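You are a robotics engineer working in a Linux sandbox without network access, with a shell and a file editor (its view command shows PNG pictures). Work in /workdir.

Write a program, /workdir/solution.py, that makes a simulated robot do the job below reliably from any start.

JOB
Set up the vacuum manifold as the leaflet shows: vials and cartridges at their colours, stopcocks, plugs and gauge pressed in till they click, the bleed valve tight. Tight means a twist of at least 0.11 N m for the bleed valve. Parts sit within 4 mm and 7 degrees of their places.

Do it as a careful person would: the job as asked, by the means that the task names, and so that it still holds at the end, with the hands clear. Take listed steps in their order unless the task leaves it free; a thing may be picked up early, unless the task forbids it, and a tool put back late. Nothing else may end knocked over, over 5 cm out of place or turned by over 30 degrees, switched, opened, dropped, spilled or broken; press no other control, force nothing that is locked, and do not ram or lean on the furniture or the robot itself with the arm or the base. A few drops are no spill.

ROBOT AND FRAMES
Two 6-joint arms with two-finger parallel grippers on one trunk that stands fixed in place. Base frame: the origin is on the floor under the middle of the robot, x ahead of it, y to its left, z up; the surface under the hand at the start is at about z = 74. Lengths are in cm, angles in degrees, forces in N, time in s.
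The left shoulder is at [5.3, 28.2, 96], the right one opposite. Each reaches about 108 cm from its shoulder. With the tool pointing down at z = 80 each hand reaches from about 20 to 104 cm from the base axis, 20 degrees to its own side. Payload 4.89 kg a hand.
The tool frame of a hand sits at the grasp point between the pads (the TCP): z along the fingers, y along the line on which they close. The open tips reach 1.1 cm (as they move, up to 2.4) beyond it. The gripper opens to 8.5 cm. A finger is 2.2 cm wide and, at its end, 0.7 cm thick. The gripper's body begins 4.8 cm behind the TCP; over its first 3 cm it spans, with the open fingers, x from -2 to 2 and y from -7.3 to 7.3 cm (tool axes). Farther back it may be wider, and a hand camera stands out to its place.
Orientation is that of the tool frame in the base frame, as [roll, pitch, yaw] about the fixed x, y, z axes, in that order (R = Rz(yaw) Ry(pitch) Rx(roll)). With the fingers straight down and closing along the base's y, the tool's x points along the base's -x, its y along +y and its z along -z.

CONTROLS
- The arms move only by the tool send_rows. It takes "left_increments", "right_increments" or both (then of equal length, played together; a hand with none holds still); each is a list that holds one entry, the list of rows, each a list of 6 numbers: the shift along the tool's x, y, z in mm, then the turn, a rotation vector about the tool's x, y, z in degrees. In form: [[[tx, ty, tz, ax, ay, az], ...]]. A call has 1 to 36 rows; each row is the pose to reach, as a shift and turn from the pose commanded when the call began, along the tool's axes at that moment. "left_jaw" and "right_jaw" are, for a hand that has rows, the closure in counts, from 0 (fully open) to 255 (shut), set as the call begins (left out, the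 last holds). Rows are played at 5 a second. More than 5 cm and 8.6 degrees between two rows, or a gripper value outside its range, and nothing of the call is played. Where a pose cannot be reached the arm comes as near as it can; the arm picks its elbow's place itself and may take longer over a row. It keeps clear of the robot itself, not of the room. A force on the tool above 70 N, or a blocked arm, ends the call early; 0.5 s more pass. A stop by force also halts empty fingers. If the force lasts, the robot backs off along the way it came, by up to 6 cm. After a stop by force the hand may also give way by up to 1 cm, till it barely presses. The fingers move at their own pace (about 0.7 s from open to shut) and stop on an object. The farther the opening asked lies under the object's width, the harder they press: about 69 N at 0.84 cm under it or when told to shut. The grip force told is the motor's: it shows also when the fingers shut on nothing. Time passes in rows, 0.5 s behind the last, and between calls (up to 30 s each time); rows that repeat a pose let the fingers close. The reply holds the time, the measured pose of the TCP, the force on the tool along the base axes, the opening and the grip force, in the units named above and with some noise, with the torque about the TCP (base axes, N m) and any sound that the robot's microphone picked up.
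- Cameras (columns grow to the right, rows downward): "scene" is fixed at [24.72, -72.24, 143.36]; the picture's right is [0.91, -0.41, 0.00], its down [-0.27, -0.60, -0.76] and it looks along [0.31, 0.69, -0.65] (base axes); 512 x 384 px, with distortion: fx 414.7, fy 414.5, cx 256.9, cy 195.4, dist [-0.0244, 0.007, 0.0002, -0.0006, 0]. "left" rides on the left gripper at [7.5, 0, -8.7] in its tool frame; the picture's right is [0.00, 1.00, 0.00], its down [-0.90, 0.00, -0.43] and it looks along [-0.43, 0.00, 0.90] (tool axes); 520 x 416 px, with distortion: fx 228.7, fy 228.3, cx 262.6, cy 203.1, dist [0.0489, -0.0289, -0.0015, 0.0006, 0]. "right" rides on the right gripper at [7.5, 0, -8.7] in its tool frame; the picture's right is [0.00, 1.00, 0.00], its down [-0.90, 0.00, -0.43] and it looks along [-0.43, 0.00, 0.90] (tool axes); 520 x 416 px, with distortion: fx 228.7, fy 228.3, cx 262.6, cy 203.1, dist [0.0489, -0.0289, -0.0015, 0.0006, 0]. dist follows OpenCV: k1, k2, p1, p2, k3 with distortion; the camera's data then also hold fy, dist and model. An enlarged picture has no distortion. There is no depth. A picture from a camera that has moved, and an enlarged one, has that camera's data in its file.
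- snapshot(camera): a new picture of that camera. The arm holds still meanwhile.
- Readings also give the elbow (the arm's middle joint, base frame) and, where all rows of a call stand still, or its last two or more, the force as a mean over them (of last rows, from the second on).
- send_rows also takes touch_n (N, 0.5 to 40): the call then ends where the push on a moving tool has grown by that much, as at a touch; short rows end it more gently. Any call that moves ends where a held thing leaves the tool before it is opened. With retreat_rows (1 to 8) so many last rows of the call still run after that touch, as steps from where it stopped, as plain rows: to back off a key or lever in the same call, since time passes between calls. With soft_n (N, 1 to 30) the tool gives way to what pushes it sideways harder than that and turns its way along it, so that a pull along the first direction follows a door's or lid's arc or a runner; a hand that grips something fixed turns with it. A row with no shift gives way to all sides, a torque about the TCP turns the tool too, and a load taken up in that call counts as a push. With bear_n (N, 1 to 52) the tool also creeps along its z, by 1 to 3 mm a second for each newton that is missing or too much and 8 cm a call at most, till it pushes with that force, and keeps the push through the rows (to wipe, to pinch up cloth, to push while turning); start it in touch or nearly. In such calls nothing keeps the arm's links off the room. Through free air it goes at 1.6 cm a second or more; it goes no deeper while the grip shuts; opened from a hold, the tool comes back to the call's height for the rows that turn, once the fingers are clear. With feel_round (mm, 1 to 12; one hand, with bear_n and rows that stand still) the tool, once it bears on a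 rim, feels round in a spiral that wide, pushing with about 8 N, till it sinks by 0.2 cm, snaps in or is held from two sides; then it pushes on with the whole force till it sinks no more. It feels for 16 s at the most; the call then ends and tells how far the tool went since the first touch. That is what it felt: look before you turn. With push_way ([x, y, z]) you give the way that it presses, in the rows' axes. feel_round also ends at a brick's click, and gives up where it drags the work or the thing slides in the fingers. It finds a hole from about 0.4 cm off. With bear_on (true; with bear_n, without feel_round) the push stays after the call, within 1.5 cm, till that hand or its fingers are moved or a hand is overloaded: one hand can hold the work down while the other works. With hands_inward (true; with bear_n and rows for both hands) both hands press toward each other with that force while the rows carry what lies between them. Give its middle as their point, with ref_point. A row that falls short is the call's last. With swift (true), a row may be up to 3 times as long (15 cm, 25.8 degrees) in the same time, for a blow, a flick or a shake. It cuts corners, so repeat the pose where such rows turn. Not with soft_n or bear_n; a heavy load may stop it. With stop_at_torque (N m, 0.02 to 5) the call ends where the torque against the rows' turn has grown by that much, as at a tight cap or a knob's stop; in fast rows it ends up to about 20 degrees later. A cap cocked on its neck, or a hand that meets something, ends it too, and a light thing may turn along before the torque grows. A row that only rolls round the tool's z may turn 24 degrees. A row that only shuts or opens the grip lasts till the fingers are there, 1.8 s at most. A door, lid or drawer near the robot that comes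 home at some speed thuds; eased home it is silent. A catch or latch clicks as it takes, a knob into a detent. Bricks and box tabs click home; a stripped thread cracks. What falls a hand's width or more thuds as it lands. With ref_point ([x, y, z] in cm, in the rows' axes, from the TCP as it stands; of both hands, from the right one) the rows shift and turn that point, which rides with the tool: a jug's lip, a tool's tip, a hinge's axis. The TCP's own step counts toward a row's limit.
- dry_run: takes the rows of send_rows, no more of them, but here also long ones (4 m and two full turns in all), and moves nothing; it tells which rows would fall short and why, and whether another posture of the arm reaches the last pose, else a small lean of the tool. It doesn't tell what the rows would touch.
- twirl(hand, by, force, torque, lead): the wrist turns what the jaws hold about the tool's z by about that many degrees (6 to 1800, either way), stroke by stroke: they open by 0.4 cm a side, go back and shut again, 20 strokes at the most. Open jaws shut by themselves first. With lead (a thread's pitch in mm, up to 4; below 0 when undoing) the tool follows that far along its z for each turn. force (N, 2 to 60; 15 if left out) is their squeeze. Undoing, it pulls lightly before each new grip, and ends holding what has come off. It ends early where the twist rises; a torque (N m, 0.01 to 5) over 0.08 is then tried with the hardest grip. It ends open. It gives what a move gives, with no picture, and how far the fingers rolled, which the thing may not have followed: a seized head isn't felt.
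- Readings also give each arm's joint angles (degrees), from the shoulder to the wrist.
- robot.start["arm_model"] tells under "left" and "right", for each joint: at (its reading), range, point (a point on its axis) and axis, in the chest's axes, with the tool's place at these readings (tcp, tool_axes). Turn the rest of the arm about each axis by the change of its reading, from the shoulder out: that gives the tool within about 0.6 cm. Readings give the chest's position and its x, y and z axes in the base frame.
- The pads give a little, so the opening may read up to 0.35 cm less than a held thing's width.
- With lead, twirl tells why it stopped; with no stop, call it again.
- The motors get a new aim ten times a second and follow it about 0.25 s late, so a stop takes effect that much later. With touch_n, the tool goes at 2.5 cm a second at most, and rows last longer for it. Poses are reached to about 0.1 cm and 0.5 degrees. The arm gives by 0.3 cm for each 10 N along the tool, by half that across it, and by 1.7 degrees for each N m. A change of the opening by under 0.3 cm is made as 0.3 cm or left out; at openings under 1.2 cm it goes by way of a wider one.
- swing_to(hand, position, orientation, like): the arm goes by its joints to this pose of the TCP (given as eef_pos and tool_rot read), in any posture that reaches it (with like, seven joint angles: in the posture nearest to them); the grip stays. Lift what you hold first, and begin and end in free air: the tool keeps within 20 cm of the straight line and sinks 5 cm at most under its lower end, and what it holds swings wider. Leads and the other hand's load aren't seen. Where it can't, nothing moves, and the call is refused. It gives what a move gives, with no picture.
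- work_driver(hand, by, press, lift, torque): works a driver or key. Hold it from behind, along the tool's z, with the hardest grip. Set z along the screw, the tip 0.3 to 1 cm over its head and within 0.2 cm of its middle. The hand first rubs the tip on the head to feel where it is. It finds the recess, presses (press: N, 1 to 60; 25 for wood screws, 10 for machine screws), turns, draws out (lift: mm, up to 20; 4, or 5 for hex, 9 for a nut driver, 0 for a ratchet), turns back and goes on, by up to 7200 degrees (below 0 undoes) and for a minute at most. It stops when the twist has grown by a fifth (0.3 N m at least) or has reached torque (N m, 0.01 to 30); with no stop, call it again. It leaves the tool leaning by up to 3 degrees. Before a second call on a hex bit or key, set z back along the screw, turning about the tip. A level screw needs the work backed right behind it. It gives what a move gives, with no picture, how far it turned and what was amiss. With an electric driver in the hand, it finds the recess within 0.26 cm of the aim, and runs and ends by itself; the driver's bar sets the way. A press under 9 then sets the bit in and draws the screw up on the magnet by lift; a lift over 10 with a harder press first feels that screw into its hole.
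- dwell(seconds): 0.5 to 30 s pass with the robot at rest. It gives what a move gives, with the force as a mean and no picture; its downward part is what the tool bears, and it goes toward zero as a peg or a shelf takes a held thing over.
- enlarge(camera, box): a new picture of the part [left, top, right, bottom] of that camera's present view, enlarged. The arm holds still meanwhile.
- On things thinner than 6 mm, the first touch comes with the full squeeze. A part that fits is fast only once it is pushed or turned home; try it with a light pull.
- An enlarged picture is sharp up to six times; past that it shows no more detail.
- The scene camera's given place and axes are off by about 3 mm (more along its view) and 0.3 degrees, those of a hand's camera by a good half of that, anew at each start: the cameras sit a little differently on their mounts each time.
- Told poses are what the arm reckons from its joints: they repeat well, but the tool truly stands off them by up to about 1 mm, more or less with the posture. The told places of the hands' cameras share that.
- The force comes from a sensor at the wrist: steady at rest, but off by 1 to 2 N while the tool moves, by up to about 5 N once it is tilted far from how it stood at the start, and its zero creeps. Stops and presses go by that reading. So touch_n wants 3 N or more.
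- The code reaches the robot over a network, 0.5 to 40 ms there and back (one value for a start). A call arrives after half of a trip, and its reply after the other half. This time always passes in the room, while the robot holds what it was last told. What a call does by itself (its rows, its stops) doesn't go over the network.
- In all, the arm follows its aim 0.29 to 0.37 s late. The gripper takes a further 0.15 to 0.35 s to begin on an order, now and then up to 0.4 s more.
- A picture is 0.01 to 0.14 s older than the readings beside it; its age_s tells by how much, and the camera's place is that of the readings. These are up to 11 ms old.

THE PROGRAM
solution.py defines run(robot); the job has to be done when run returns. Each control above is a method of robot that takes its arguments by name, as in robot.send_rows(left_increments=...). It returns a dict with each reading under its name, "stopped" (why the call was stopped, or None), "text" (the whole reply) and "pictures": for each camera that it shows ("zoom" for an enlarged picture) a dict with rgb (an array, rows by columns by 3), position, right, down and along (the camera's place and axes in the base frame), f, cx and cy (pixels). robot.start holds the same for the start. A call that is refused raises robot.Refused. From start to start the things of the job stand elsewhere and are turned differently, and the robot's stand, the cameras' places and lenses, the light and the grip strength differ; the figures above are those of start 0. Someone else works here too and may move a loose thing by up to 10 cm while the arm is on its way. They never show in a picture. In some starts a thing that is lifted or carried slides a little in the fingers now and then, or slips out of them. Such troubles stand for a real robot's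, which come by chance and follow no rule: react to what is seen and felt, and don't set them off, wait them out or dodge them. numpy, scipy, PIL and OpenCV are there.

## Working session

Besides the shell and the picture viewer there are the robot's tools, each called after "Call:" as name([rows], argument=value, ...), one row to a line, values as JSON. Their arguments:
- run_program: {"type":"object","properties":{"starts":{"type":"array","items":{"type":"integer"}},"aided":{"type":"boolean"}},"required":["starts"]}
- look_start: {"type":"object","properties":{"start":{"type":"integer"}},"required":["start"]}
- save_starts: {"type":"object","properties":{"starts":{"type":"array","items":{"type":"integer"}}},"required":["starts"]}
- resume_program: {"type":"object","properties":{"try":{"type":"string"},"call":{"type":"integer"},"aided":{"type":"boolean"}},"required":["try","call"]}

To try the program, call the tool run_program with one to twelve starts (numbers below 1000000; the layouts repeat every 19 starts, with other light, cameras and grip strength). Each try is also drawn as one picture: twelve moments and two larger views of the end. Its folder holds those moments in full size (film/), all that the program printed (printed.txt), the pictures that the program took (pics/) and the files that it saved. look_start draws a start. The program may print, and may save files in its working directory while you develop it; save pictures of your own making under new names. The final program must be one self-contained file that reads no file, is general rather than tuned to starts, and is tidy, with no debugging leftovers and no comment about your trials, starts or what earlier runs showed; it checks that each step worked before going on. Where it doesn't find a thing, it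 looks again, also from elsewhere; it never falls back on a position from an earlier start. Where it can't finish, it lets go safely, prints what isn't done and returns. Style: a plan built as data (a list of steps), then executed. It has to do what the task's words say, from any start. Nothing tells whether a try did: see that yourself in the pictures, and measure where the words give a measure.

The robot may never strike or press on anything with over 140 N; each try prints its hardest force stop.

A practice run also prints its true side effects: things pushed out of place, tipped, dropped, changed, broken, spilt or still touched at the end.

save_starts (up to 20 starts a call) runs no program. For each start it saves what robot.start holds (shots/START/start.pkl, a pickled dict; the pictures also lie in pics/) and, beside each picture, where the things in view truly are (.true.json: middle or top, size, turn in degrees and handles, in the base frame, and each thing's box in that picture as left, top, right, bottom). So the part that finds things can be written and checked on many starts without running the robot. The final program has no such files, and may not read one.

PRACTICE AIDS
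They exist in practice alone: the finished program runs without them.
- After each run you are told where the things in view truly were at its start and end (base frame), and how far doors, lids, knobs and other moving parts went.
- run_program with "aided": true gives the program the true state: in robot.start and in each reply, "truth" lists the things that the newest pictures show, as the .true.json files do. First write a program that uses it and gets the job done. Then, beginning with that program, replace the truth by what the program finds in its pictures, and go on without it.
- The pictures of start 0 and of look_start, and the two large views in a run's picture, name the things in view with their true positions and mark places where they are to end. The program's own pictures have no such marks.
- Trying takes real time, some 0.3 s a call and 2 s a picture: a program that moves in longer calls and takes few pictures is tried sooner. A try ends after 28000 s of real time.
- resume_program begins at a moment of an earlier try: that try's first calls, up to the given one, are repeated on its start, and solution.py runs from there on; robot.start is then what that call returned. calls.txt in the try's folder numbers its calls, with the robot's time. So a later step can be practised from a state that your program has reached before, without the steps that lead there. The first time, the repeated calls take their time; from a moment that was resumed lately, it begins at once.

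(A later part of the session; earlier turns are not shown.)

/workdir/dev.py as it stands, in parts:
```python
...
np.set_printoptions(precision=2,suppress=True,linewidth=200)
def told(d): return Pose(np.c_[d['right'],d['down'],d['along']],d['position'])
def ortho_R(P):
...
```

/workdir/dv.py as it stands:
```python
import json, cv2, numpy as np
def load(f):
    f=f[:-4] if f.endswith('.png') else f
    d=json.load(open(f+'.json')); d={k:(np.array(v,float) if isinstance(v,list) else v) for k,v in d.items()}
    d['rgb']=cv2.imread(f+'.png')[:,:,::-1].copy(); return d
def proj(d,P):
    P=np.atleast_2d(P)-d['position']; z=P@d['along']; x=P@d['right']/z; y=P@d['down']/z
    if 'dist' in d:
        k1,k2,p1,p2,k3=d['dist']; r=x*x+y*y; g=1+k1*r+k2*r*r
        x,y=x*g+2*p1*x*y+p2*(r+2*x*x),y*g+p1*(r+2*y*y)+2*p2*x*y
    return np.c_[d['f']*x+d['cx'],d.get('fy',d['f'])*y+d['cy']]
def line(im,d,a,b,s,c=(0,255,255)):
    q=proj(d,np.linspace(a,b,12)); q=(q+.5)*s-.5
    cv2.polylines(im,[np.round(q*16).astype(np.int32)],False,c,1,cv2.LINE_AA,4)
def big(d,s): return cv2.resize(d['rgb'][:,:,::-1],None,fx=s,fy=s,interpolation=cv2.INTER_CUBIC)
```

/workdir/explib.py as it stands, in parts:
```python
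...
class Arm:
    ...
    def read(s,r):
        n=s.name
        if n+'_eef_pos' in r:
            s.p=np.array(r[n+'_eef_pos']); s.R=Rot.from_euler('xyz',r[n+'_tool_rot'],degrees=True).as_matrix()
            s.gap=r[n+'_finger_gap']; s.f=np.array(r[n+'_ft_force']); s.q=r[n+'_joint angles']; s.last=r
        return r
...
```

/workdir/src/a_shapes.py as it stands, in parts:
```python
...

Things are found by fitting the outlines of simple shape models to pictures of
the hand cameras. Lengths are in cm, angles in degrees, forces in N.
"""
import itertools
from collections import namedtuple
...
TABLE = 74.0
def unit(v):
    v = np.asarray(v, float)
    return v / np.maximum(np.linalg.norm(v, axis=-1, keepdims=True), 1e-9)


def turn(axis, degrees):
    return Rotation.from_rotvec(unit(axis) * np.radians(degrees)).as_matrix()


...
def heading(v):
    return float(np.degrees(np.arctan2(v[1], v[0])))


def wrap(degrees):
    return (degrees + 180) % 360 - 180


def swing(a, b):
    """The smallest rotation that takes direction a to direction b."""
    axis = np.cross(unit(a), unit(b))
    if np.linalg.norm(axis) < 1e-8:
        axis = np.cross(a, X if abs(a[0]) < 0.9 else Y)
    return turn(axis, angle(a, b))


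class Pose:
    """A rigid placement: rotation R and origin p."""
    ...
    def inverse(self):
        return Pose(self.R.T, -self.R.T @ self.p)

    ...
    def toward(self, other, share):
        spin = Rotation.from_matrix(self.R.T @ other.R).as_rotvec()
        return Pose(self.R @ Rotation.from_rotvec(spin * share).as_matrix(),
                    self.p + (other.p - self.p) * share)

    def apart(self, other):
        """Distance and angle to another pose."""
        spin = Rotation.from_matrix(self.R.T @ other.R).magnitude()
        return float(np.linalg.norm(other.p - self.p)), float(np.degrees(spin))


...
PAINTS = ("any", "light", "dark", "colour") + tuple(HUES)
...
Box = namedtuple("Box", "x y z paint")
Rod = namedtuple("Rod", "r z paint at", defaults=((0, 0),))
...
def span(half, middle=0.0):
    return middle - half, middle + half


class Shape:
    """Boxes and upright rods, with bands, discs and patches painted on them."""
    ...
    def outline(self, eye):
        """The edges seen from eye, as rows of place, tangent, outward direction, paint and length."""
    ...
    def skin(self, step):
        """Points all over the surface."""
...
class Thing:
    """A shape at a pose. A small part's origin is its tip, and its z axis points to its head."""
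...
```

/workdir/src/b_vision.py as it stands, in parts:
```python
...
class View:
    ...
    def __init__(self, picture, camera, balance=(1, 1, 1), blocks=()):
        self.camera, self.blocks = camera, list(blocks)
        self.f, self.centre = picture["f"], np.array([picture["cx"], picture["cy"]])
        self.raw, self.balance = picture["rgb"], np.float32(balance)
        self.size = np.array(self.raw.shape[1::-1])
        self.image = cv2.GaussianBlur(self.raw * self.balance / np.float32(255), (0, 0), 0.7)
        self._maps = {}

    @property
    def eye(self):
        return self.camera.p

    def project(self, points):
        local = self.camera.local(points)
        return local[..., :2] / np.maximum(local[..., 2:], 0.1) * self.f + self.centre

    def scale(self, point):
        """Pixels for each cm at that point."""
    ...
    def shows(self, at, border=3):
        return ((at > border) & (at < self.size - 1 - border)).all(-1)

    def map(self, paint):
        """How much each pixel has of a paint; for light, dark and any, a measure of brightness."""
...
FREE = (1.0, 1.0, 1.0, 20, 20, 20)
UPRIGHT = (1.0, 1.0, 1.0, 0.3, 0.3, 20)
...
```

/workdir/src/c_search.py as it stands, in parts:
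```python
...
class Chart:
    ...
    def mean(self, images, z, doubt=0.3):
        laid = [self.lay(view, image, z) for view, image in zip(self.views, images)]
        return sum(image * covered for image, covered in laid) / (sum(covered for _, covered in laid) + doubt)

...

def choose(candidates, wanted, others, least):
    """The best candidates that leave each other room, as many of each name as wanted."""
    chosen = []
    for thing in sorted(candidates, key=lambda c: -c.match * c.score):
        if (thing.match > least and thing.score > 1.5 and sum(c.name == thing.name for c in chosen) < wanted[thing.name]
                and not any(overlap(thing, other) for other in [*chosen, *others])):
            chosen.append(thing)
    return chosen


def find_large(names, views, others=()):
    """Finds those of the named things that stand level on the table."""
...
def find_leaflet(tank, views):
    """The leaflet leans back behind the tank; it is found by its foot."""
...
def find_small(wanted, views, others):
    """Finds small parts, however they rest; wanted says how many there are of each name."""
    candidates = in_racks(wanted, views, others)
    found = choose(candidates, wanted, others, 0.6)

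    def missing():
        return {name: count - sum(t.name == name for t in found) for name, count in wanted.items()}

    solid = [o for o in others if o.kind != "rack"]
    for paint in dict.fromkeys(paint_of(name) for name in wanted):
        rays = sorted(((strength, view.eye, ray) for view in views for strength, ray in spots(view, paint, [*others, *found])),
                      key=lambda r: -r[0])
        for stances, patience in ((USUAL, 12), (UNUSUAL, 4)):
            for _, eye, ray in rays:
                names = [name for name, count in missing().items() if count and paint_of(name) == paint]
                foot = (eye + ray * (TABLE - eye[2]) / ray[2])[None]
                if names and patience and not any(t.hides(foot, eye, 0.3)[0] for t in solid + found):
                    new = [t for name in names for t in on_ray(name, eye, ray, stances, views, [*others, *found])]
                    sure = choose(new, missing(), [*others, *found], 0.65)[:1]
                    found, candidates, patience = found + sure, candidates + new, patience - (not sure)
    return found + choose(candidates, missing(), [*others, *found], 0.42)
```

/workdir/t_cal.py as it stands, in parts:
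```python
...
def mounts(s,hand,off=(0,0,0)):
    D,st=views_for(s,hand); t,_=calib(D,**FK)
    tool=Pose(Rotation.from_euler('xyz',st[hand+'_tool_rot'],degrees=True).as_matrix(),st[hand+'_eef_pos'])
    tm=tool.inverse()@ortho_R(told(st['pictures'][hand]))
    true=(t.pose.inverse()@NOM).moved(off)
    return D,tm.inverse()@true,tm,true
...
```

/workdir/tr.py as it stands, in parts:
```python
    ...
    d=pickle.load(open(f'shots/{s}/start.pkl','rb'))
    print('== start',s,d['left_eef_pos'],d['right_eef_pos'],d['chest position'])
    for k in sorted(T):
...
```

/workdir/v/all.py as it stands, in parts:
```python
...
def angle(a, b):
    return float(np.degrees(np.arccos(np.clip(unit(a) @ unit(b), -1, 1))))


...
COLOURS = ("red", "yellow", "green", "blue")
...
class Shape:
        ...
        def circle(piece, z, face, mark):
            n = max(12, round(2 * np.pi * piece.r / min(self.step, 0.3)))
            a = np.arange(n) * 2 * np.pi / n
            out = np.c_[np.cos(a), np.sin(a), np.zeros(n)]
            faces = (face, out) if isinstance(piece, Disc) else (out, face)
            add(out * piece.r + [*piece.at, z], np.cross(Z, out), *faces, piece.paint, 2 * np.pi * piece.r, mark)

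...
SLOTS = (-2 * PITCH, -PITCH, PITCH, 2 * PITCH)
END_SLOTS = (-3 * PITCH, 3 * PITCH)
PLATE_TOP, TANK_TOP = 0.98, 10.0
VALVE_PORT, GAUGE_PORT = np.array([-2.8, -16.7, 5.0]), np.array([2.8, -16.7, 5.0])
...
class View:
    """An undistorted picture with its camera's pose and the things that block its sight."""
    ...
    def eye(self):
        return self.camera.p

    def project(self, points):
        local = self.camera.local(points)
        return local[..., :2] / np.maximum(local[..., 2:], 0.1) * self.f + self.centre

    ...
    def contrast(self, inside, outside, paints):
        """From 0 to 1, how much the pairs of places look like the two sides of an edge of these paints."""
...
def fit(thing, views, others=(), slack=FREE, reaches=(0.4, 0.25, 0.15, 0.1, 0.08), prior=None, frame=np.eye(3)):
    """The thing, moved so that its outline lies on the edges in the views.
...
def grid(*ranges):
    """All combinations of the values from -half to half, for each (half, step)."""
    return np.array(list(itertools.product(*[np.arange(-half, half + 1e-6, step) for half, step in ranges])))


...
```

```bash
cd /workdir && cat > src/d_arm.py <<'E'


# ---------------------------------------------------------------- the arms

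OPEN = 8.5
DOWN = np.diag([-1.0, 1.0, -1.0])
MOUNT = Pose(turn(Y, -25.53) @ turn(Z, 90), (7.5, 0, -8.7))
WIDE, HELD = (132, 30, 392, 238), (187, 170, 337, 290)
FINGER_BOXES = (100, 220, 230, 324), (295, 220, 425, 324)


class Trouble(Exception):
    """A step can't go on as it was planned."""


def tip_at(gap):
    """How far the fingertips reach beyond the TCP at this opening."""
    return np.sqrt(5.75 ** 2 - (gap / 2 - 0.57) ** 2) - 3.3


@functools.lru_cache(None)
def hand_shape(gap):
    """The gripper with its camera, in the tool's frame."""
    half, tip = gap / 2, tip_at(gap)
    pieces = [Box(span(2.0), span(3.8), (-10, -4.8), None), Box(span(2.0), span(6.3 + 0.12 * gap), (-9.5, -5.8), None),
              Box((2.0, 9.8), span(2.2), (-11.2, -8.1), None), Box((-5.4, -2.0), span(2.2), (-11.8, -8.1), None),
              Rod(3.8, (-20, -9.5), None)]
    for s in (-1, 1):
        pieces.append(Box(span(1.1), sorted((s * half, s * (half + 0.7))), (tip - 3.75, tip), None))
        for k in range(6):
            pieces.append(Box(span(0.75 + 0.12 * k), sorted((s * (half + 0.7 + 0.15 * k), s * (half + 1.45 + 0.3 * k))),
                              (tip - 1.35 - 0.75 * k, tip - 0.6 - 0.75 * k), None))
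        pieces.append(Box(span(1.95), sorted((s * (half + 1.5), s * (half + 4.0))), (-5.8, tip - 5.1), None))
    shape = Shape(pieces)
    fine, coarse = shape.skin(0.4), shape.skin(1.2)
    points = np.vstack([fine[fine[:, 2] > tip - 3], coarse[coarse[:, 2] <= tip - 3]])
    shape.hull = points[shape.distance(points) > -0.01]
    return shape


def finger_shape():
    """The edges of the open fingers that a hand's camera sees."""
    shape = Shape([Box((0, 0), (0, 0), (0, 0), None)])
    rows = []
    for s in (-1, 1):
        for a, b, outward, paint in (((1.1, 4.405, 0.7), (1.1, 4.405, -2.56), -Y, "light"),
                                     ((1.1, 4.89, -0.9), (1.1, 4.89, -2.56), Y, "light"),
                                     ((1.1, 4.455, -2.66), (1.1, 4.84, -2.66), -Z, "light"),
                                     ((-0.7, 4.27, 1.1), (0.7, 4.27, 1.1), Z, "dark"),
                                     ((-1.1, 4.27, 0.7), (-1.1, 4.27, -1.9), -X, "dark")):
            a, b, outward = np.array([a, b, outward]) * [1, s, 1]
            rows += [np.r_[a + (b - a) * share, unit(b - a), unit(MOUNT.p - a), outward,
                           PAINTS.index(paint), np.linalg.norm(b - a) / 12, 1] for share in (np.arange(12) + 0.5) / 12]
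    shape.edges = np.array(rows)
    return shape


def camera_of(picture):
    u, _, v = np.linalg.svd(np.c_[picture["right"], picture["down"], picture["along"]])
    return Pose(u @ v, picture["position"])


def clearance(points, things, far=3.0):
    """How far the points keep from the things, up to far."""
    least = far
    for thing in things:
        local = thing.pose.local(points)
        near = local[((local > thing.shape.low - least) & (local < thing.shape.high + least)).all(1)]
        if len(near):
            least = min(least, thing.shape.distance(near).min())
        if least <= 0:
            break
    return least


class Chain:
    """An arm's joints, by the robot's own model of them."""

    def __init__(self, model, chest):
        self.live = np.linalg.norm(model["axis"], axis=1) > 0.5
        self.home, self.limits = np.array(model["at"])[self.live], np.array(model["range"])[self.live]
        self.axes = unit(np.array(model["axis"])[self.live]) @ chest.R.T
        self.points = chest(np.array(model["point"])[self.live])
        self.tool = chest @ Pose(np.array(model["tool_axes"]).T, model["tcp"])

    def place(self, joints):
        """The tool's pose, and a point and the direction of each joint's axis."""
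        moved, points, axes = Pose(), [], []
        turns = Rotation.from_rotvec(self.axes * np.radians(joints - self.home)[:, None]).as_matrix()
        for point, axis, R in zip(self.points, self.axes, turns):
            points.append(moved(point))
            axes.append(moved.R @ axis)
            moved = moved @ Pose(R, point - R @ point)
        return moved @ self.tool, np.array(points), np.array(axes)

    def solve(self, pose):
        """The joint angles for a pose, in the arm's usual posture and clear of their limits; or None."""
        joints = self.home.copy()
        level = swing(pose.R[:, 2], self.tool.R[:, 2]) @ pose.R
        joints[-1] += heading(self.tool.R.T @ level[:, 0]) * np.sign(self.axes[-1] @ self.tool.R[:, 2])
        for _ in range(25):
            now, points, axes = self.place(joints)
            error = np.r_[pose.p - now.p, 30 * Rotation.from_matrix(pose.R @ now.R.T).as_rotvec()]
            if np.linalg.norm(error) < 0.03:
                joints[-1] = wrap(joints[-1])
                inside = (joints > self.limits[:, 0] + 6) & (joints < self.limits[:, 1] - 6)
                return joints if inside.all() and joints[2] > 14 and 15 < joints[4] < 165 else None
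            slopes = np.c_[np.cross(axes, now.p - points), 30 * axes]
            step = np.degrees(slopes @ np.linalg.solve(slopes.T @ slopes + np.eye(6), error))
            joints += step * min(1, 25 / np.abs(step).max())
        return None

    def links(self, joints):
        """Points along the middle of the forearm and the wrist."""
        points = self.place(joints)[1][2:]
        return np.vstack([np.linspace(a, b, 8) for a, b in zip(points, points[1:])])


class Arm:
    def __init__(self, robot, side):
        self.robot, self.side, self.sign = robot, side, 1 if side == "left" else -1
        start = robot.start
        self.chain = Chain(start["arm_model"][side], Pose(np.array(start["chest axes"]).T, start["chest position"]))
        self.read(start)
        self.told_mount = self.pose.inverse() @ camera_of(start["pictures"][side])
        self.mount, self.balance = self.told_mount, np.ones(3)
        self.held = None

    def read(self, reply):
        reading = lambda name: np.array(reply[f"{self.side}_{name}"], float)
        self.pose = Pose(Rotation.from_euler("xyz", reading("tool_rot"), degrees=True).as_matrix(), reading("eef_pos"))
        self.gap, self.force = float(reading("finger_gap")), reading("ft_force")
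        self.joints = reading("joint angles")[self.chain.live]
        return reply

    def send(self, poses, gap=None, **options):
        """Plays the poses as rows, until one call is stopped."""
        if gap is not None:
            options[f"{self.side}_jaw"] = int(np.clip(round(255 * (1 - gap / OPEN)), 0, 255))
        for first in range(0, len(poses), 36):
            steps = [self.pose.inverse() @ pose for pose in poses[first:first + 36]]
            rows = [np.r_[10 * s.p, Rotation.from_matrix(s.R).as_rotvec(degrees=True)].tolist() for s in steps]
            reply = self.read(self.robot.send_rows(**{f"{self.side}_increments": [rows]}, **options))
            if reply["stopped"]:
                break
        return reply

    def follow(self, corners, pace=3.5, **options):
        """Moves in straight lines through the poses, by so many cm a row, and slower toward the end."""
        poses = [self.pose]
        for pose in corners:
            distance, degrees = poses[-1].apart(pose)
            count = max(1, int(np.ceil(max(distance / pace, degrees / 7))))
            poses += [poses[-1].toward(pose, (k + 1) / count) for k in range(count)]
        return self.send(poses[1:-1] + [poses[-2].toward(poses[-1], 0.7), poses[-1], poses[-1]], **options)

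    def move(self, *corners, **options):
        """Like follow, through free air."""
        reply = self.follow(corners, **options)
        if reply["stopped"] or self.pose.apart(corners[-1])[0] > 0.8:
            raise Trouble(f"the {self.side} arm was stopped short ({reply['stopped']})")

    def grip(self, gap):
        self.send([self.pose] * 3, gap)

    def room(self, pose, things, gap, held=None, far=3.0):
        """How far the hand at this pose, with what it holds, keeps from the things."""
        points = hand_shape(round(gap, 1)).hull
        if held:
            points = np.vstack([points, held.pose(held.shape.hull)])
        near = [t for t in things if np.linalg.norm(t.middle - pose.p) < t.shape.reach + 22 + far]
        return clearance(pose(points), near, far)

    def reach(self, pose, things):
        """The joint angles for a pose if the arm's links keep off the table and the things there; or None."""
        joints = self.chain.solve(pose)
        if joints is not None:
            links = self.chain.links(joints)
            if links[:, 2].min() > TABLE + 8 and clearance(links, things, 8) > 7:
                return joints
        return None

    def route(self, goal, things):
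        """A free way to the goal: up, across by the joints, and down."""
        carried = hand_shape(round(self.gap, 1)).hull
        if self.held:
            carried = np.vstack([carried, self.held.pose(self.held.shape.hull)])
        here = self.pose
        tight = min(self.room(pose, things, self.gap, self.held) for pose in (here, goal))
        for height, back in itertools.product((6, 11, 16, 23, 29), (0, 0.6)):
            ends = [pose.moved((Z - back * X) * max(TABLE + height - pose(carried)[:, 2].min(), 0)) for pose in (here, goal)]
            first, last = (self.chain.solve(pose) for pose in ends)
            if last is None:
                continue
            first = self.joints if first is None else np.r_[first[:-1], self.joints[-1] + wrap(first[-1] - self.joints[-1])]
            count = int(max(np.abs(last - first).max() / 12, ends[0].apart(ends[1])[0] / 5)) + 1
            across = [self.chain.place(joints)[0] for joints in np.linspace(first, last, count + 1)[1:-1]]
            upright = [a.toward(b, share) for a, b in ((here, ends[0]), (goal, ends[1])) for share in (0.25, 0.5, 0.75, 1)]
            if (all(self.room(pose, things, self.gap, self.held) > min(tight - 0.1, 0.8) for pose in upright)
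                    and all(pose(carried)[:, 2].min() > TABLE + 4 and self.room(pose, things, self.gap, self.held) > 2
                            for pose in across)):
                return [pose for pose in [ends[0], *across, ends[1]] if pose.apart(here)[0] + pose.apart(here)[1] > 0.3] + [goal]
        raise Trouble(f"the {self.side} arm finds no free way")

    def travel(self, goal, things, **options):
        self.move(*self.route(goal, things), **options)

    def picture(self, box):
        return self.robot.enlarge(camera=self.side, box=[int(v) for v in box])["pictures"]["zoom"]

    def look(self, box=WIDE):
        picture = self.picture(box)
        camera = camera_of(picture) @ self.told_mount.inverse() @ self.mount
        blocks = [Thing("hand", self.pose, hand_shape(round(self.gap, 1)))]
        if self.held:
            blocks.append(self.held.at(self.pose @ self.held.pose))
        return View(picture, camera, self.balance, blocks)

    def calibrate(self):
        """Finds how the camera truly sits on the hand from the open fingers, and its colour cast from the table."""
        pictures = [self.picture(box) for box in FINGER_BOXES]
        views = [View(picture, MOUNT) for picture in pictures]
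        fingers = Thing("fingers", Pose(), finger_shape())
        shifts, scores = grid(*[(0.6, 0.06)] * 3), 0
        for view in views:
            points, _, normal, paints, lengths = view.outline(fingers)
            at, across = view.project(points[:, None] + shifts), 4 * normal[:, None]
            scores = scores + lengths @ view.contrast(at - across, at + across, paints)
        fingers = fit(fingers.at(Pose(p=shifts[scores.argmax()])), views, (), (1, 1, 1, 0.2, 0.2, 0.3), (0.08, 0.06, 0.04, 0.04))
        if fingers.match > 0.3:
            self.mount = fingers.pose.inverse() @ MOUNT
E
sed -i 's/^import itertools$/import functools\nimport itertools/' src/a_shapes.py
python3 - <<'E'
import sys; sys.path.insert(0,'/workdir')
from dev import *
import pickle
from t_fing import NOM
print(MOUNT.R,NOM.R, tip_at(8.54),tip_at(1.4), len(hand_shape(1.4).hull), len(hand_shape(8.5).hull))
class R: start=pickle.load(open('shots/0/start.pkl','rb'))
for side in('left','right'):
    a=Arm(R,side); t0=time.time()
    for p,Rm in [((60,0,90),DOWN),((84,a.sign*8,103.5),DOWN),((84,a.sign*48,103.5),DOWN),((42,a.sign*48,103.5),DOWN),((70,-a.sign*17,87),DOWN),((50,a.sign*30,76),turn(Z,160)@turn(Y,45)@DOWN),((50,a.sign*30,76),turn(Z,-90)@turn(Y,45)@DOWN),((50,a.sign*30,76),turn(Y,45)@DOWN),((35,a.sign*30,76),turn(Z,160)@turn(Y,45)@DOWN)]:
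        print(side,p,a.chain.solve(Pose(Rm,p)))
    print(time.time()-t0)
E
```

```text
[[ 0.   -0.9  -0.43]
 [ 1.    0.    0.  ]
 [ 0.   -0.43  0.9 ]] [[ 0.   -0.9  -0.43]
 [ 1.    0.    0.  ]
 [ 0.   -0.43  0.9 ]] 1.101420225336363 2.448530246941387 1519 1555
left (60, 0, 90) [ 26.56  31.59  85.72 117.31  90.    26.56]
left (84, 8, 103.5) [14.48 57.56 19.3  76.86 90.   14.48]
left (84, 48, 103.5) [-14.27  41.03  49.47  90.5   90.   -14.27]
left (42, 48, 103.5) [-31.   -19.73 121.94 102.21  90.   -31.  ]
left (70, -17, 87) [33.8  61.05 36.8  97.85 90.   33.8 ]
left (50, 30, 76) [-15.58  50.82 152.37 242.31  65.71 153.17]
left (50, 30, 76) [ 18.76  34.13 119.07 135.37 132.03 -64.34]
left (50, 30, 76) [-1.33 39.39 97.52 91.92 90.94 -0.94]
left (35, 30, 76) None
0.010086536407470703
right (60, 0, 90) [ 26.59  31.6   85.71 117.32  90.    26.59]
right (84, -8, 103.5) [14.5  57.56 19.3  76.87 90.   14.5 ]
right (84, -48, 103.5) [-14.25  41.03  49.48  90.52  90.   -14.25]
right (42, -48, 103.5) [-30.97 -19.72 121.94 102.23  90.   -30.97]
right (70, 17, 87) [33.82 61.07 36.77 97.85 90.   33.82]
right (50, -30, 76) [   8.78   47.28  145.11  233.63  109.89 -158.78]
right (50, -30, 76) [-24.21  27.37 132.57 137.64  49.84  57.55]
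right (50, -30, 76) [-1.3  39.44 97.48 91.93 90.92 -0.92]
right (35, -30, 76) None
0.008805513381958008
```

```bash
cd /workdir && python3 - <<'E'
s=open('src/d_arm.py').read()
s=s.replace("WIDE, HELD = (132, 30, 392, 238), (187, 170, 337, 290)","WIDE = 132, 30, 392, 238")
s=s.replace('''        self.held = None

''','''        self.lens, self.held = start["pictures"][side], None

''')
s=s.replace('''    def calibrate(self):''','''    def look_at(self, point, half):
        """A view that is enlarged to show so many cm round the point."""
        local = (self.pose @ self.mount).local(point)
        size = np.array(self.lens["rgb"].shape[1::-1])
        at = local[:2] / local[2] * self.lens["f"] + [self.lens["cx"], self.lens["cy"]]
        reach = size * np.clip(half * self.lens["f"] / local[2] / size[1], 0.09, 0.3)
        at = np.clip(at, reach, size - reach)
        return self.look(np.r_[at - reach, at + reach])

    def calibrate(self):''')
open('src/d_arm.py','w').write(s)
s=open('src/c_search.py').read()
s=s.replace('''def choose(candidates, wanted, others, least):
    """The best candidates that leave each other room, as many of each name as wanted."""''','''def choose(candidates, wanted, others, least, weight=0.6):
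    """The best candidates that leave each other room, as many of each name as wanted."""''')
s=s.replace("thing.match > least and thing.score > 1.5 and sum(c.name == thing.name for c in chosen) < wanted[thing.name]\n","thing.match > least and thing.score > weight * min(thing.shape.reach, 5)\n                and sum(c.name == thing.name for c in chosen) < wanted[thing.name]\n")
s=s.replace("found = choose(candidates, wanted, others, 0.6)","found = choose(candidates, wanted, others, 0.45, 1.2)")
s=s.replace("sure = choose(new, missing(), [*others, *found], 0.65)[:1]","sure = choose(new, missing(), [*others, *found], 0.62, 2.0)[:1]")
open('src/c_search.py','w').write(s)
E
cat > src/e_bench.py <<'E'


# --------------------------------------------------- what is on the table

RACKS = ("vial rack", "cartridge rack", "stopcock rack", "plug rack", "gauge rack")
LARGE = ("lid", "carrier")
PARTS = {"valve": 1, "stopcock": 4, "plug": 2, **{f"{c} {kind}": 1 for kind in ("vial", "cartridge") for c in COLOURS},
         "gauge": 1, "lid": 1, "carrier": 1}


def slack_of(thing):
    if thing.shape.reach > 5:
        return (1.0, 1.0, 0.15, 0.5, 0.5, 20)
    return UPRIGHT if abs(thing.axis[2]) > 0.999 else FREE


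class Bench:
    """The arms, and where things are: the fixed and the placed ones, and the parts that are still loose."""

    def __init__(self, robot):
        self.robot = robot
        self.arms = {side: Arm(robot, side) for side in ("right", "left")}
        self.fixed, self.loose, self.wanted = [], [], dict(PARTS)

    def things(self, *but):
        return [thing for thing in self.fixed + self.loose if thing not in but]

    def named(self, name):
        return [thing for thing in self.fixed if thing.name == name]

    def missing(self):
        counts = {name: count - sum(t.name == name for t in self.loose) for name, count in self.wanted.items()}
        return {name: count for name, count in counts.items() if count > 0}

    def park(self, arm):
        pose = Pose(DOWN, (46, 58 * arm.sign, 106))
        if arm.pose.apart(pose)[0] > 2:
            arm.travel(pose, self.things(), pace=4.8)

    def use(self, arm):
        """Gives an arm the table to itself."""
        for other in self.arms.values():
            if other is not arm:
                self.park(other)
        return arm

    def sweep(self, arm, height, offset=0):
        """Views from above of an arm's half of the table."""
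        views = []
        for row, y in enumerate((48, 28, 8)):
            for x in (42, 56, 70, 83)[::-1 if row % 2 else 1]:
                pose = Pose(DOWN, (x + offset, (y + offset) * arm.sign, TABLE + height))
                if arm.chain.solve(pose) is not None and arm.room(pose, self.things(), arm.gap) > 2:
                    arm.travel(pose, self.things(), pace=4.8)
                    views.append(arm.look())
        return views

    def survey(self):
        """The first look at everything."""
        views = []
        for arm in self.arms.values():
            self.use(arm).travel(Pose(DOWN, (56, 40 * arm.sign, 104)), ())
            arm.calibrate()
            raw = self.sweep(arm, 30.5)
            grey = np.median(np.vstack([view.raw[::8, ::8].reshape(-1, 3) for view in raw]), axis=0)
            arm.balance = grey.mean() / grey
            views += [view.balanced(arm.balance) for view in raw]
        self.search(views)

    def search(self, views):
        """Looks in the views for all that hasn't been found."""
        if not self.named("tank"):
            self.fixed += find_large(["tank"], views)
        if self.named("tank") and not self.named("leaflet"):
            self.fixed += find_leaflet(self.named("tank")[0], views)
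        large = [name for name in LARGE if name in self.missing()]
        if large:
            self.loose += find_large(large, views, self.things())
        racks = [name for name in RACKS if not self.named(name)]
        if racks and len(views) > 5:
            self.fixed += find_large(racks, views, self.things())
        self.loose += find_small({n: c for n, c in self.missing().items() if n not in LARGE}, views, self.things())

    def views_of(self, arm, point, half, count=3):
        """Close views of a place from several sides."""
        views = []
        for x, y in ((-2, 9), (-11, 0), (-2, -9), (-12, 10), (-12, -10), (5, 0), (-19, 4), (-19, -6)):
            for height in (14, 20, 27):
                pose = Pose(DOWN, np.r_[point[:2] + [x + 7.5, y * arm.sign], max(TABLE + height, point[2] + 10)])
                if len(views) < count and arm.reach(pose, self.things()) is not None and arm.room(pose, self.things(), arm.gap) > 2.5:
                    arm.travel(pose, self.things())
                    views.append(arm.look_at(point, half))
                    break
        return views

    def review(self, views):
        """Fits the loose parts anew that the views show, and looks there for those that are gone."""
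        for thing in list(self.loose):
            showing = [view for view in views if view.shows(view.project(thing.middle), 25)]
            if len(showing) >= 2:
                again = fit(thing, showing, self.things(thing), slack_of(thing))
                if again.match > 0.4:
                    thing.pose, thing.match = again.pose, again.match
                elif again.seen > 3 * thing.shape.reach:
                    self.loose.remove(thing)
        if self.missing():
            self.search(views)
E
python3 - <<'E'
s=open('/workdir/src/b_vision.py').read()
s=s.replace('''        self.camera, self.blocks = camera, list(blocks)
''','''        self.picture, self.camera, self.blocks = picture, camera, list(blocks)
''')
s=s.replace('''    @property
    def eye(self):''','''    def balanced(self, balance):
        return View(self.picture, self.camera, balance, self.blocks)

    @property
    def eye(self):''')
open('/workdir/src/b_vision.py','w').write(s)
E
cat > src/f_grasp.py <<'E'


# ------------------------------------------------------- choosing a grasp

# width: where the pads grip; widest: what they must pass; depths: of a grip along the axis, from the top;
# levels: of a slanted grip, from the tip; squeeze: how far under the width the jaws are sent.
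Hold = namedtuple("Hold", "width widest depths levels squeeze")
HOLDS = {
    "valve": Hold(2.58, 2.58, (1.15,), (2.4,), 0.9),
    "gauge": Hold(3.94, 3.94, (1.7, 1.2), (3.4,), 0.9),
    "carrier": Hold(1.36, 1.36, (2.0,), (), 0.9),
    "lid": Hold(1.7, 1.7, (2.1,), (), 0.9),
    "vial": Hold(1.74, 1.78, (1.4, 1.0), (6.3,), 0.4),
    "plug": Hold(1.38, 1.38, (1.2,), (2.4, 2.7), 0.9),
    "stopcock": Hold(1.3, 1.3, (0.55,), (3.4, 3.9), 0.9),
    "cartridge": Hold(1.56, 2.02, (), (5.4, 4.4), 0.4),
}
Grasp = namedtuple("Grasp", "pose width opening cost")
Pick = namedtuple("Pick", "grasp exit goal release cost")


def grasps(part, slants):
    """Ways to hold a part, as poses of the tool in the part's frame; a slant is the angle of the fingers to its axis."""
    hold, top = HOLDS[part.kind], part.shape.high[2]
    up = part.pose.R.T @ Z
    standing = abs(up[2]) > 0.97
    rolls = np.arange(0, 360, 15) - heading(part.pose.R[:, 0]) * np.sign(up[2]) if standing else heading(up) + np.array([0, 180])
    for slant, roll in itertools.product(slants, rolls):
        R = turn(Z, roll) @ turn(Y, slant) @ DOWN
        tilt = angle(R[:, 2], -up)
        if tilt > 58:
            continue
        width, centre = hold.width, np.zeros(3)
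        if part.kind == "stopcock" and slant:
            lever = max(1.23 * abs(R[0, 1]) + 0.26 * abs(R[1, 1]), width / 2)
            width, centre = lever + width / 2, R[:, 1] * np.sign(R[0, 1]) * (lever - width / 2) / 2
        tip = tip_at(width)
        if slant == 0:
            anchors = [(top - depth, Z * tip, 0.1 * k) for k, depth in enumerate(hold.depths)]
        elif slant == 180:
            anchors = [(level + 0.7, Z * tip, 0) for level in hold.levels[:1]]
        else:
            outward = R.T @ turn(Z, roll) @ X * np.sign(slant)
            corner = Z * tip - X * 1.1 * np.clip(3 * outward[0], -1, 1)
            bites = [hold.width / 2 * share - 0.11 for share in ((1.2,) if standing else (1, 0.75))]
            anchors = [(level, corner + outward * min(bite, 1.2), 0.15 * k + 0.3 * j)
                       for k, level in enumerate(hold.levels) for j, bite in enumerate(bites)]
        for (level, anchor, cost), spare in itertools.product(anchors, (1.3, 0.7)):
            yield Grasp(Pose(R, centre + Z * level - R @ anchor), width, max(width, hold.widest) + spare,
                        cost + 0.004 * max(tilt, min(abs(slant), 180 - abs(slant))) + 0.25 * (spare < 1))


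def backed(pose, distance):
    return pose.moved(-pose.R[:, 2] * distance)


def ease(arm, pose, gap, things, least=0.1):
    """The cost of the hand going to a pose along its fingers: high where it is tight, None where it can't."""
    points = hand_shape(round(gap, 1)).hull
    heights = pose(points)[:, 2] - TABLE
    if heights.min() < 0.04 or heights[points[:, 2] < -2].min() < 0.6:
        return None
    room = 0.7
    for distance in (0, 1, 2.5, 4.5):
        room = min(room, arm.room(backed(pose, distance), things, gap, far=0.7))
        if room < least:
            return None
    joints = arm.reach(pose, things)
    if joints is None or arm.reach(backed(pose, 5).moved(4 * Z), things) is None:
        return None
    return 2 * (0.7 - room) + 0.002 * abs(joints[-1])


def way_out(arm, part, grasp, things):
    """The shifts by which a held part comes free, or None."""
    pose, hull = part.pose @ grasp.pose, part.pose(part.shape.hull)
    snug = clearance(hull, things, 0.15) - 0.06
    along = part.axis * [1, 1, 0]
    across = np.cross(Z, along)
    ways = [[]] + [[0.15 * Z + shift * length] for length in (1.2, 2.5, 4) for shift in (along, across, -across, -along)]
    for way in ways:
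        corners = [np.zeros(3), *way, (way[-1] if way else 0) + Z * 4]
        shifts = np.vstack([np.linspace(a, b, 7)[1:] for a, b in zip(corners, corners[1:])])
        if all(clearance(hull + s, things, 0.2) > snug and arm.room(pose.moved(s), things, grasp.width, far=0.2) > 0.08 for s in shifts):
            return corners[1:]
    return None


def plan_pick(arm, part, goals, slants, things):
    """The best way to take a part and put it at one of the goals, which are pairs of a pose and its cost; or None."""
    options = []
    for grasp in grasps(part, slants):
        cost = ease(arm, part.pose @ grasp.pose, grasp.opening, things)
        if cost is not None:
            options.append((grasp.cost + cost, grasp))
    best, known = None, {}
    for cost, grasp in sorted(options, key=lambda option: option[0]):
        if best and cost >= best.cost:
            break
        ends = []
        for (goal, extra), spare in itertools.product(goals, (0.9, 0.5)):
            pose, release = goal @ grasp.pose, grasp.opening - 0.7 + spare if part.kind == "cartridge" else grasp.width + spare
            key = (*np.round(pose.p * 8), *np.round(pose.R.ravel() * 8), round(release, 1))
            if key not in known:
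                known[key] = ease(arm, pose, release, things)
            if known[key] is not None:
                ends.append((cost + extra + known[key] + 0.2 * (spare < 0.6), goal, release))
        if ends:
            total, goal, release = min(ends, key=lambda end: end[0])
            if not best or total < best.cost:
                way = way_out(arm, part, grasp, things)
                best = Pick(grasp, way, goal, release, total) if way else best
    return best
E
cat > t_plan.py <<'E'
from dev import *
import pickle
class R: start=pickle.load(open('shots/0/start.pkl','rb'))
arms={s:Arm(R,s) for s in('left','right')}
def desc(arm,p,part):
    if not p: return 'NONE'
    t=part.pose@p.grasp.pose; g=p.goal@p.grasp.pose
    return 'c%.1f sl%.0f tilt%.0f q7 %.0f>%.0f ex%d'%(p.cost,angle(p.grasp.pose.R[:,2],-Z),angle(t.R[:,2],-Z),arm.chain.solve(t)[-1],arm.chain.solve(g)[-1],len(p.exit))
for s in map(int,sys.argv[1:]):
    A=[Thing(n,Pose(r,p)) for n,r,p in pickle.load(open(f'v/all{s}.pkl','rb'))]
    tank=[t for t in A if t.name=='tank'][0].pose; out=[]; t0=time.time()
    steps=[('valve',VALVE_PORT-Z*1.0),('gauge',GAUGE_PORT-Z*1.55),('carrier',Z*PLATE_TOP)]+[(f'{c} vial',[0,y,1.4]) for c,y in zip(COLOURS[::-1],SLOTS)]+[('lid',Z*9.2)]+[('plug',[0,y,11.5-1.0]) for y in END_SLOTS[::-1]]+[('stopcock',[0,y,11.5-1.9]) for y in SLOTS[::-1]]+[(f'{c} cartridge',[0,y,13.1]) for c,y in zip(COLOURS[::-1],SLOTS)]
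    loose=[t for t in A if t.name in PARTS]
    for name,at in steps:
        c=[t for t in loose if t.name==name]
        if not c: out.append(name+' missing'); continue
        res=[]
        for part in c:
            arm=arms['left' if part.kind in('vial','cartridge','lid','carrier') else 'right']
            goals=[(tank@Pose(turn(Z,a),at),0) for a in (range(0,360,15) if name not in LARGE else (0,180))]
            res.append((plan_pick(arm,part,goals,(0,30,-30,40,-40,50,-50),[t for t in A if t is not part]),part))
            if res[-1][0]: break
        p,part=res[-1]
        if not p or p.cost>1.3 or s==0: out.append(name+'(%.0f) '%angle(part.axis,Z)+desc(arm,p,part))
        part.pose=p.goal if p else tank@Pose(None,at); loose.remove(part)
    print(s,'%.0fs'%(time.time()-t0),' | '.join(out),flush=True)
E
export OMP_NUM_THREADS=1; (python3 t_plan.py 0 1 2 3 4 5 6 7 8 > v/o1.txt 2>&1 &  python3 t_plan.py 9 10 11 12 13 14 15 16 17 18 > v/o2.txt 2>&1; wait); cat v/o1.txt v/o2.txt
```

```text
0 19s valve(0) c0.1 sl0 tilt0 q7 4>-30 ex1 | gauge(0) c0.1 sl0 tilt0 q7 -4>-46 ex1 | carrier(0) c0.1 sl0 tilt0 q7 -15>13 ex1 | blue vial(0) c0.1 sl0 tilt0 q7 27>14 ex1 | green vial(0) NONE | yellow vial(0) NONE | red vial(0) NONE | lid(0) c0.0 sl0 tilt0 q7 3>-10 ex1 | plug(91) c0.5 sl50 tilt41 q7 -19>-24 ex1 | plug(89) NONE | stopcock(90) c0.4 sl40 tilt50 q7 48>-31 ex1 | stopcock(90) c0.9 sl50 tilt40 q7 -13>105 ex1 | stopcock(90) NONE | stopcock(91) NONE | blue cartridge(0) c0.1 sl30 tilt30 q7 -10>-1 ex1 | green cartridge(88) NONE | yellow cartridge(0) c0.1 sl30 tilt30 q7 -5>8 ex1 | red cartridge(0) c0.2 sl30 tilt30 q7 2>-29 ex1
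1 24s green vial(0) NONE | yellow vial(0) NONE | red vial(0) NONE | stopcock(89) NONE | stopcock missing | green cartridge missing
2 26s gauge(154) NONE | green vial(0) NONE | yellow vial(0) NONE | red vial(0) NONE | plug(89) NONE | stopcock(105) NONE
3 25s green vial(0) NONE | yellow vial(0) NONE | red vial(0) NONE | plug(89) NONE | stopcock(90) c1.9 sl50 tilt40 q7 -63>114 ex1 | stopcock(90) NONE
4 21s gauge(155) NONE | green vial(0) NONE | yellow vial(0) NONE | red vial(0) NONE | plug(89) NONE | stopcock(87) NONE | stopcock(89) NONE
5 21s green vial(0) NONE | yellow vial(0) NONE | red vial(0) NONE | plug(90) c1.7 sl40 tilt50 q7 5>-26 ex1 | plug(88) NONE | stopcock(95) c1.6 sl50 tilt45 q7 -59>60 ex2 | stopcock(78) NONE | stopcock(90) NONE | stopcock(89) NONE
6 24s green vial(0) NONE | yellow vial(0) NONE | red vial(0) NONE | plug(90) NONE | stopcock(90) NONE
7 21s green vial(0) NONE | yellow vial(0) NONE | red vial(0) NONE | plug(92) NONE | stopcock(89) NONE | stopcock(101) NONE
8 27s green vial(0) NONE | yellow vial(0) NONE | red vial(0) NONE | plug(89) NONE | stopcock(90) c2.9 sl50 tilt40 q7 -150>100 ex1
9 24s green vial(0) NONE | yellow vial(0) NONE | red vial(0) NONE | plug(87) NONE | plug(90) NONE | stopcock(98) NONE | stopcock(103) NONE
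10 26s green vial(0) NONE | yellow vial(0) NONE | red vial(0) NONE | stopcock(92) c2.0 sl50 tilt42 q7 -24>143 ex2 | stopcock(87) c2.2 sl50 tilt37 q7 52>51 ex1 | stopcock(90) NONE
11 30s green vial(0) NONE | yellow vial(0) NONE | red vial(0) NONE | plug(89) c2.0 sl50 tilt39 q7 -9>1 ex1
12 19s green vial(0) NONE | yellow vial(0) NONE | red vial(0) NONE | stopcock(91) NONE | stopcock(90) NONE | yellow cartridge(87) NONE | red cartridge missing
13 21s green vial(0) NONE | yellow vial(0) NONE | red vial(0) NONE | plug(102) NONE | plug(94) NONE | stopcock(90) NONE | stopcock(102) NONE
14 20s green vial(0) NONE | yellow vial(0) NONE | red vial(0) NONE | stopcock(90) c2.4 sl50 tilt40 q7 -87>115 ex1 | stopcock(89) NONE | stopcock(91) NONE | yellow cartridge(87) NONE
15 22s green vial(0) NONE | yellow vial(0) NONE | red vial(0) NONE | plug(87) NONE | plug(89) NONE | stopcock(91) c2.3 sl50 tilt41 q7 132>-40 ex1 | stopcock(89) NONE | stopcock(90) NONE
16 23s green vial(0) NONE | yellow vial(0) NONE | red vial(0) NONE | stopcock(92) c2.1 sl40 tilt52 q7 -28>-75 ex2 | stopcock(90) NONE | stopcock(89) NONE
17 25s green vial(0) NONE | yellow vial(0) NONE | red vial(0) NONE | plug(92) NONE
18 20s green vial(0) NONE | yellow vial(0) NONE | red vial(0) NONE | plug(93) c1.7 sl40 tilt53 q7 -54>13 ex1 | plug(95) NONE | stopcock(94) NONE | green cartridge(88) NONE
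```

```bash
cd /workdir && cat > src/g_skills.py <<'E'


# ------------------------------------------------------------------ skills

def check_hold(arm):
    """Measures how the held part sits in the fingers."""
    held = arm.held.at(arm.pose @ arm.held.pose)
    view = arm.look_at(held.middle, min(held.shape.reach * 1.1, 9))
    view.blocks.pop()
    slack = (0.3, 0.04, 0.3, 0.4, 5, 5)
    starts = [held.at(held.pose.moved(arm.pose.R @ shift)) for shift in grid((0, 1), (0, 1), (0.4, 0.4))]
    found = max((fit(start, [view], (), slack, (0.4, 0.25, 0.15, 0.1, 0.06, 0.04), held.pose, arm.pose.R) for start in starts),
                key=lambda thing: thing.score)
    note("hold", arm, view, held, found)
    if found.match > 0.3:
        arm.held = found.at(arm.pose.inverse() @ found.pose)
    return found.match > 0.3


def take(bench, arm, part, pick, views):
    """Picks a part up, after a last look that it is still there."""
    grasp = pick.grasp
    arm.travel(backed(part.pose @ grasp.pose, 5), bench.things(), gap=grasp.opening)
    view = arm.look_at(part.middle, min(part.shape.reach + 1.5, 9))
    again = fit(part, [view], bench.things(part), (0.3, 0.3, 0.02, 0.2, 0.2, 3), (0.25, 0.15, 0.1, 0.06))
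    note("last", arm, view, part, again)
    if again.match < 0.3:
        raise Trouble(f"the {part.name} is no longer where it was")
    part.pose = again.pose
    pose = part.pose @ grasp.pose
    arm.move(backed(pose, 1.0), pace=1.5)
    arm.follow([pose], pace=0.3, touch_n=8)
    arm.grip(max(grasp.width - HOLDS[part.kind].squeeze, 0))
    if not -0.55 < arm.gap - grasp.width < 0.5:
        raise Trouble(f"the fingers missed the {part.name}")
    bench.loose.remove(part)
    arm.held = part.at(arm.pose.inverse() @ part.pose)
    arm.move(*[arm.pose.moved(shift) for shift in pick.exit], pace=1.0)


def holding(arm, pose):
    """The pose of the tool that puts the held part at this pose."""
    return pose @ arm.held.pose.inverse()


def let_go(arm, opening):
    """Opens the fingers and draws them back; gives the part as it was left."""
    part = arm.held.at(arm.pose @ arm.held.pose)
    arm.grip(opening)
    arm.held = None
    arm.move(backed(arm.pose, 1.5), backed(arm.pose, 4), pace=1.0)
    return part
E
cat > dbg.py <<'E'


# ---- dev only
np.set_printoptions(precision=2,suppress=True,linewidth=200)
_n=[0]; VERB=[True]; TRUTH=[]
def _crop(view,things,size=360):
    s=size/view.size[0]; im=cv2.resize(view.raw[:,:,::-1],None,fx=s,fy=s,interpolation=cv2.INTER_AREA); im=(255*(im/255.)**.8).astype(np.uint8)
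    for t,c in zip(things,((0,255,255),(255,0,255))):
        for a in view.outline(t)[1]: cv2.circle(im,tuple(np.round(((a+.5)*s-.5)*16).astype(int)),12,c,-1,cv2.LINE_AA,4)
    return im
def note(tag,arm,view,a,b):
    _n[0]+=1; d=arm.pose.R.T@(b.pose.p-a.pose.p); r=arm.pose.R.T@Rotation.from_matrix(b.pose.R@a.pose.R.T).as_rotvec(degrees=True)
    tr=[t for t in TRUTH if np.linalg.norm(b.middle-t['centre'])<1.5 and b.kind in t['name']]
    print(f' [{_n[0]}] {tag} {b.name} m{b.match:.2f} tip shift',d,'turn',r.round(1),('err %s tilt %.0f/%s'%(b.middle-tr[0]['centre'],angle(b.axis,Z),tr[0]['tilt'])) if tr else '')
    im=_crop(view,[a,b]); cv2.putText(im,f'{_n[0]} {tag}',(4,16),0,.55,(0,255,0),1); cv2.imwrite(f'n{_n[0]:03d}.png',im)
_STD=('clock','left_','right_','chest','left joints','right joints')
_read=Arm.read
def read(self,reply):
    _read(self,reply)
    extra=[l for l in reply['text'].split('\n') if l.strip() and not l.startswith(_STD)]
    if extra or reply['stopped'] or VERB[0]==2: print('   t%.0f'%reply['clock'],self.side[0],self.pose.p,'F',self.force.round(1),'gap %.2f/%.0fN'%(self.gap,reply[self.side+'_grasp_force']),'|',reply['stopped'],'|',' / '.join(extra)[:400],{k:v for k,v in reply.items() if not k.startswith(_STD) and k not in('text','stopped','pictures','arm_model','truth')} or '')
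    return reply
Arm.read=read
def picture(self,box):
    r=self.robot.enlarge(camera=self.side,box=[int(v) for v in box]); TRUTH[:]=r.get('truth') or []
    return r['pictures']['zoom']
Arm.picture=picture
def state(arm,tag=''):
    print('   ',tag,'tcp',arm.pose.p,'F',arm.force.round(1),'gap %.2f'%arm.gap,('tip %s'%(arm.pose@arm.held.pose).p) if arm.held else '')
def show(bench):
    for t in bench.things(): print('  ',t.name,t.middle,'tilt %.0f m%.2f'%(angle(t.axis,Z),t.match))
E
cat > mk.sh <<'E'
#!/bin/bash
cd /workdir; cat src/[a-z]_*.py dbg.py "$@" > solution.py; python3 -m py_compile solution.py && echo built
E
chmod +x mk.sh
cat > x1.py <<'E'

def fetch(bench,arm,name,goals,slants=(0,)):
    part=[t for t in bench.loose if t.name==name][0]
    views=bench.views_of(arm,part.middle,8); bench.review(views)
    print(name,part.middle,part.match)
    pick=plan_pick(arm,part,goals,slants,bench.things(part)); print('cost',pick.cost,'open',pick.grasp.opening,pick.release)
    take(bench,arm,part,pick,views); state(arm,'taken')
    return pick
def refit(bench,arm,name,point,half):
    t=bench.named(name)[0]; views=bench.views_of(arm,t.pose(point),half)
    n=fit(t,views,bench.things(t),slack_of(t)); print('refit',name,t.pose.p,n.pose.p,heading(n.pose.R[:,0]),n.match); t.pose=n.pose; return t.pose
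def run(robot):
    bench=Bench(robot); bench.survey(); show(bench)
    arm=bench.use(bench.arms['right'])
    tank=refit(bench,arm,'tank',[0,-14,3],9)
    goals=[(tank@Pose(turn(Z,a),VALVE_PORT-Z*1.0),0) for a in range(0,360,15)]
    pick=fetch(bench,arm,'valve',goals)
    arm.travel(holding(arm,pick.goal.moved(Z*2.5)),bench.things()); check_hold(arm)
    VERB[0]=2
    arm.move(holding(arm,pick.goal.moved(Z*1.3)),pace=1)
    arm.follow([holding(arm,pick.goal.moved(-Z*.3))],pace=.1,touch_n=4); state(arm,'touch')
    arm.read(robot.dwell(seconds=0.6))
    arm.read(robot.twirl(hand='right',by=360,force=25,torque=0.07,lead=1.0)); state(arm,'twirl')
    v=arm.look_at(tank(VALVE_PORT),3); note('valve',arm,v,Thing('valve',pick.goal),fit(Thing('valve',pick.goal),[v],(),(.05,.05,1,.1,.1,1)))
    arm.read(robot.twirl(hand='right',by=1440,force=25,torque=0.16,lead=1.0)); state(arm,'twirl')
    v=arm.look_at(tank(VALVE_PORT),3); note('valve',arm,v,Thing('valve',pick.goal),fit(Thing('valve',pick.goal),[v],(),(.05,.05,1,.1,.1,1)))
    VERB[0]=1
    arm.held=arm.held.at(arm.pose.inverse()@pick.goal); bench.fixed.append(let_go(arm,3.6))
    goals=[(tank@Pose(turn(Z,a),GAUGE_PORT-Z*1.55),0) for a in range(0,360,15)]
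    pick=fetch(bench,arm,'gauge',goals)
    arm.travel(holding(arm,pick.goal.moved(Z*3)),bench.things()); check_hold(arm)
    VERB[0]=2
    arm.move(holding(arm,pick.goal.moved(Z*1.9)),pace=1)
    arm.follow([holding(arm,pick.goal.moved(-Z*.3))],pace=.1,touch_n=4); state(arm,'touch')
    for f in (10,20,30,45):
        arm.send([arm.pose]*10,bear_n=f); state(arm,f'bear {f}')
    bench.fixed.append(let_go(arm,5))
    VERB[0]=1
    views=bench.views_of(arm,tank([0,-16.7,6]),6)
    for t in bench.fixed[-2:]:
        n=fit(t,views,bench.things(t),UPRIGHT); print(t.name,tank.local(n.pose.p)); note('end',arm,views[0],t,n)
E
./mk.sh x1.py
```

```text
built
```

Call:
run_program(starts=[0], aided=true)

```text
start 0: the program crashed; ended at 100 s after 57 calls; force stops 0; side effects: none; picture: runs/008_start0/film.png
truly, at the start (base frame, cm): vial carrier middle [47.1, 28.4, 78.3], turned -94.0 degrees; manifold lid middle [46.4, -0.1, 76.2], turned -86.0 degrees; red-banded vial middle [56.4, 26.8, 78.2], turned -98.0 degrees; red-banded cartridge middle [80.9, 25.8, 77.7], turned -78.0 degrees; yellow-banded vial middle [57.6, 35.6, 78.2], turned -98.0 degrees; yellow-banded cartridge middle [74.8, 15.8, 77.7], turned -132.0 degrees; green-banded vial middle [55.7, 22.5, 78.2], turned -98.0 degrees; green-banded cartridge middle [59.8, 39.3, 74.9], turned 66.0 degrees; blue-banded vial middle [57.0, 31.2, 78.2], turned -98.0 degrees; blue-banded cartridge middle [84.8, 21.1, 77.7], turned -39.0 degrees; luer stopcock middle [50.0, -17.7, 74.6], turned -66.0 degrees; luer stopcock middle [62.3, -30.3, 74.6], turned -152.0 degrees; luer stopcock middle [50.6, -34.5, 74.6], turned 19.0 degrees; luer stopcock middle [48.3, -38.0, 74.6], turned -12.0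 degrees; blanking plug middle [41.4, -17.7, 74.7], turned -129.0 degrees; blanking plug middle [51.7, -25.7, 74.7], turned 87.0 degrees
truly, at the end (base frame, cm): vial carrier middle [47.1, 28.4, 78.3], turned -94.0 degrees; manifold lid middle [46.4, -0.1, 76.2], turned -86.0 degrees; red-banded vial middle [56.4, 26.8, 78.2], turned -98.0 degrees; red-banded cartridge middle [80.9, 25.8, 77.7], turned -78.0 degrees; yellow-banded vial middle [57.6, 35.6, 78.2], turned -98.0 degrees; yellow-banded cartridge middle [74.8, 15.8, 77.7], turned -132.0 degrees; green-banded vial middle [55.7, 22.5, 78.2], turned -98.0 degrees; green-banded cartridge middle [59.8, 39.3, 74.9], turned 66.0 degrees; blue-banded vial middle [57.0, 31.2, 78.2], turned -98.0 degrees; blue-banded cartridge middle [84.8, 21.1, 77.7], turned -39.0 degrees; luer stopcock middle [50.0, -17.7, 74.6], turned -66.0 degrees; luer stopcock middle [62.3, -30.3, 74.6], turned -152.0 degrees; luer stopcock middle [50.6, -34.5, 74.6], turned 19.0 degrees; luer stopcock middle [48.3, -38.0, 74.6], turned -12.0 degrees; blanking plug middle [41.4, -17.7, 74.7], turned -129.0 degrees; blanking plug middle [51.7, -25.7, 74.7], turned 87.0 degrees
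Traceback (most recent call last):
  File "solution.py", line 1321, in run
    tank=refit(bench,arm,'tank',[0,-14,3],9)
  File "solution.py", line 1316, in refit
    t=bench.named(name)[0]; views=bench.views_of(arm,t.pose(point),half)
      ~~~~~~~~~~~~~~~~~^^^
IndexError: list index out of range
```

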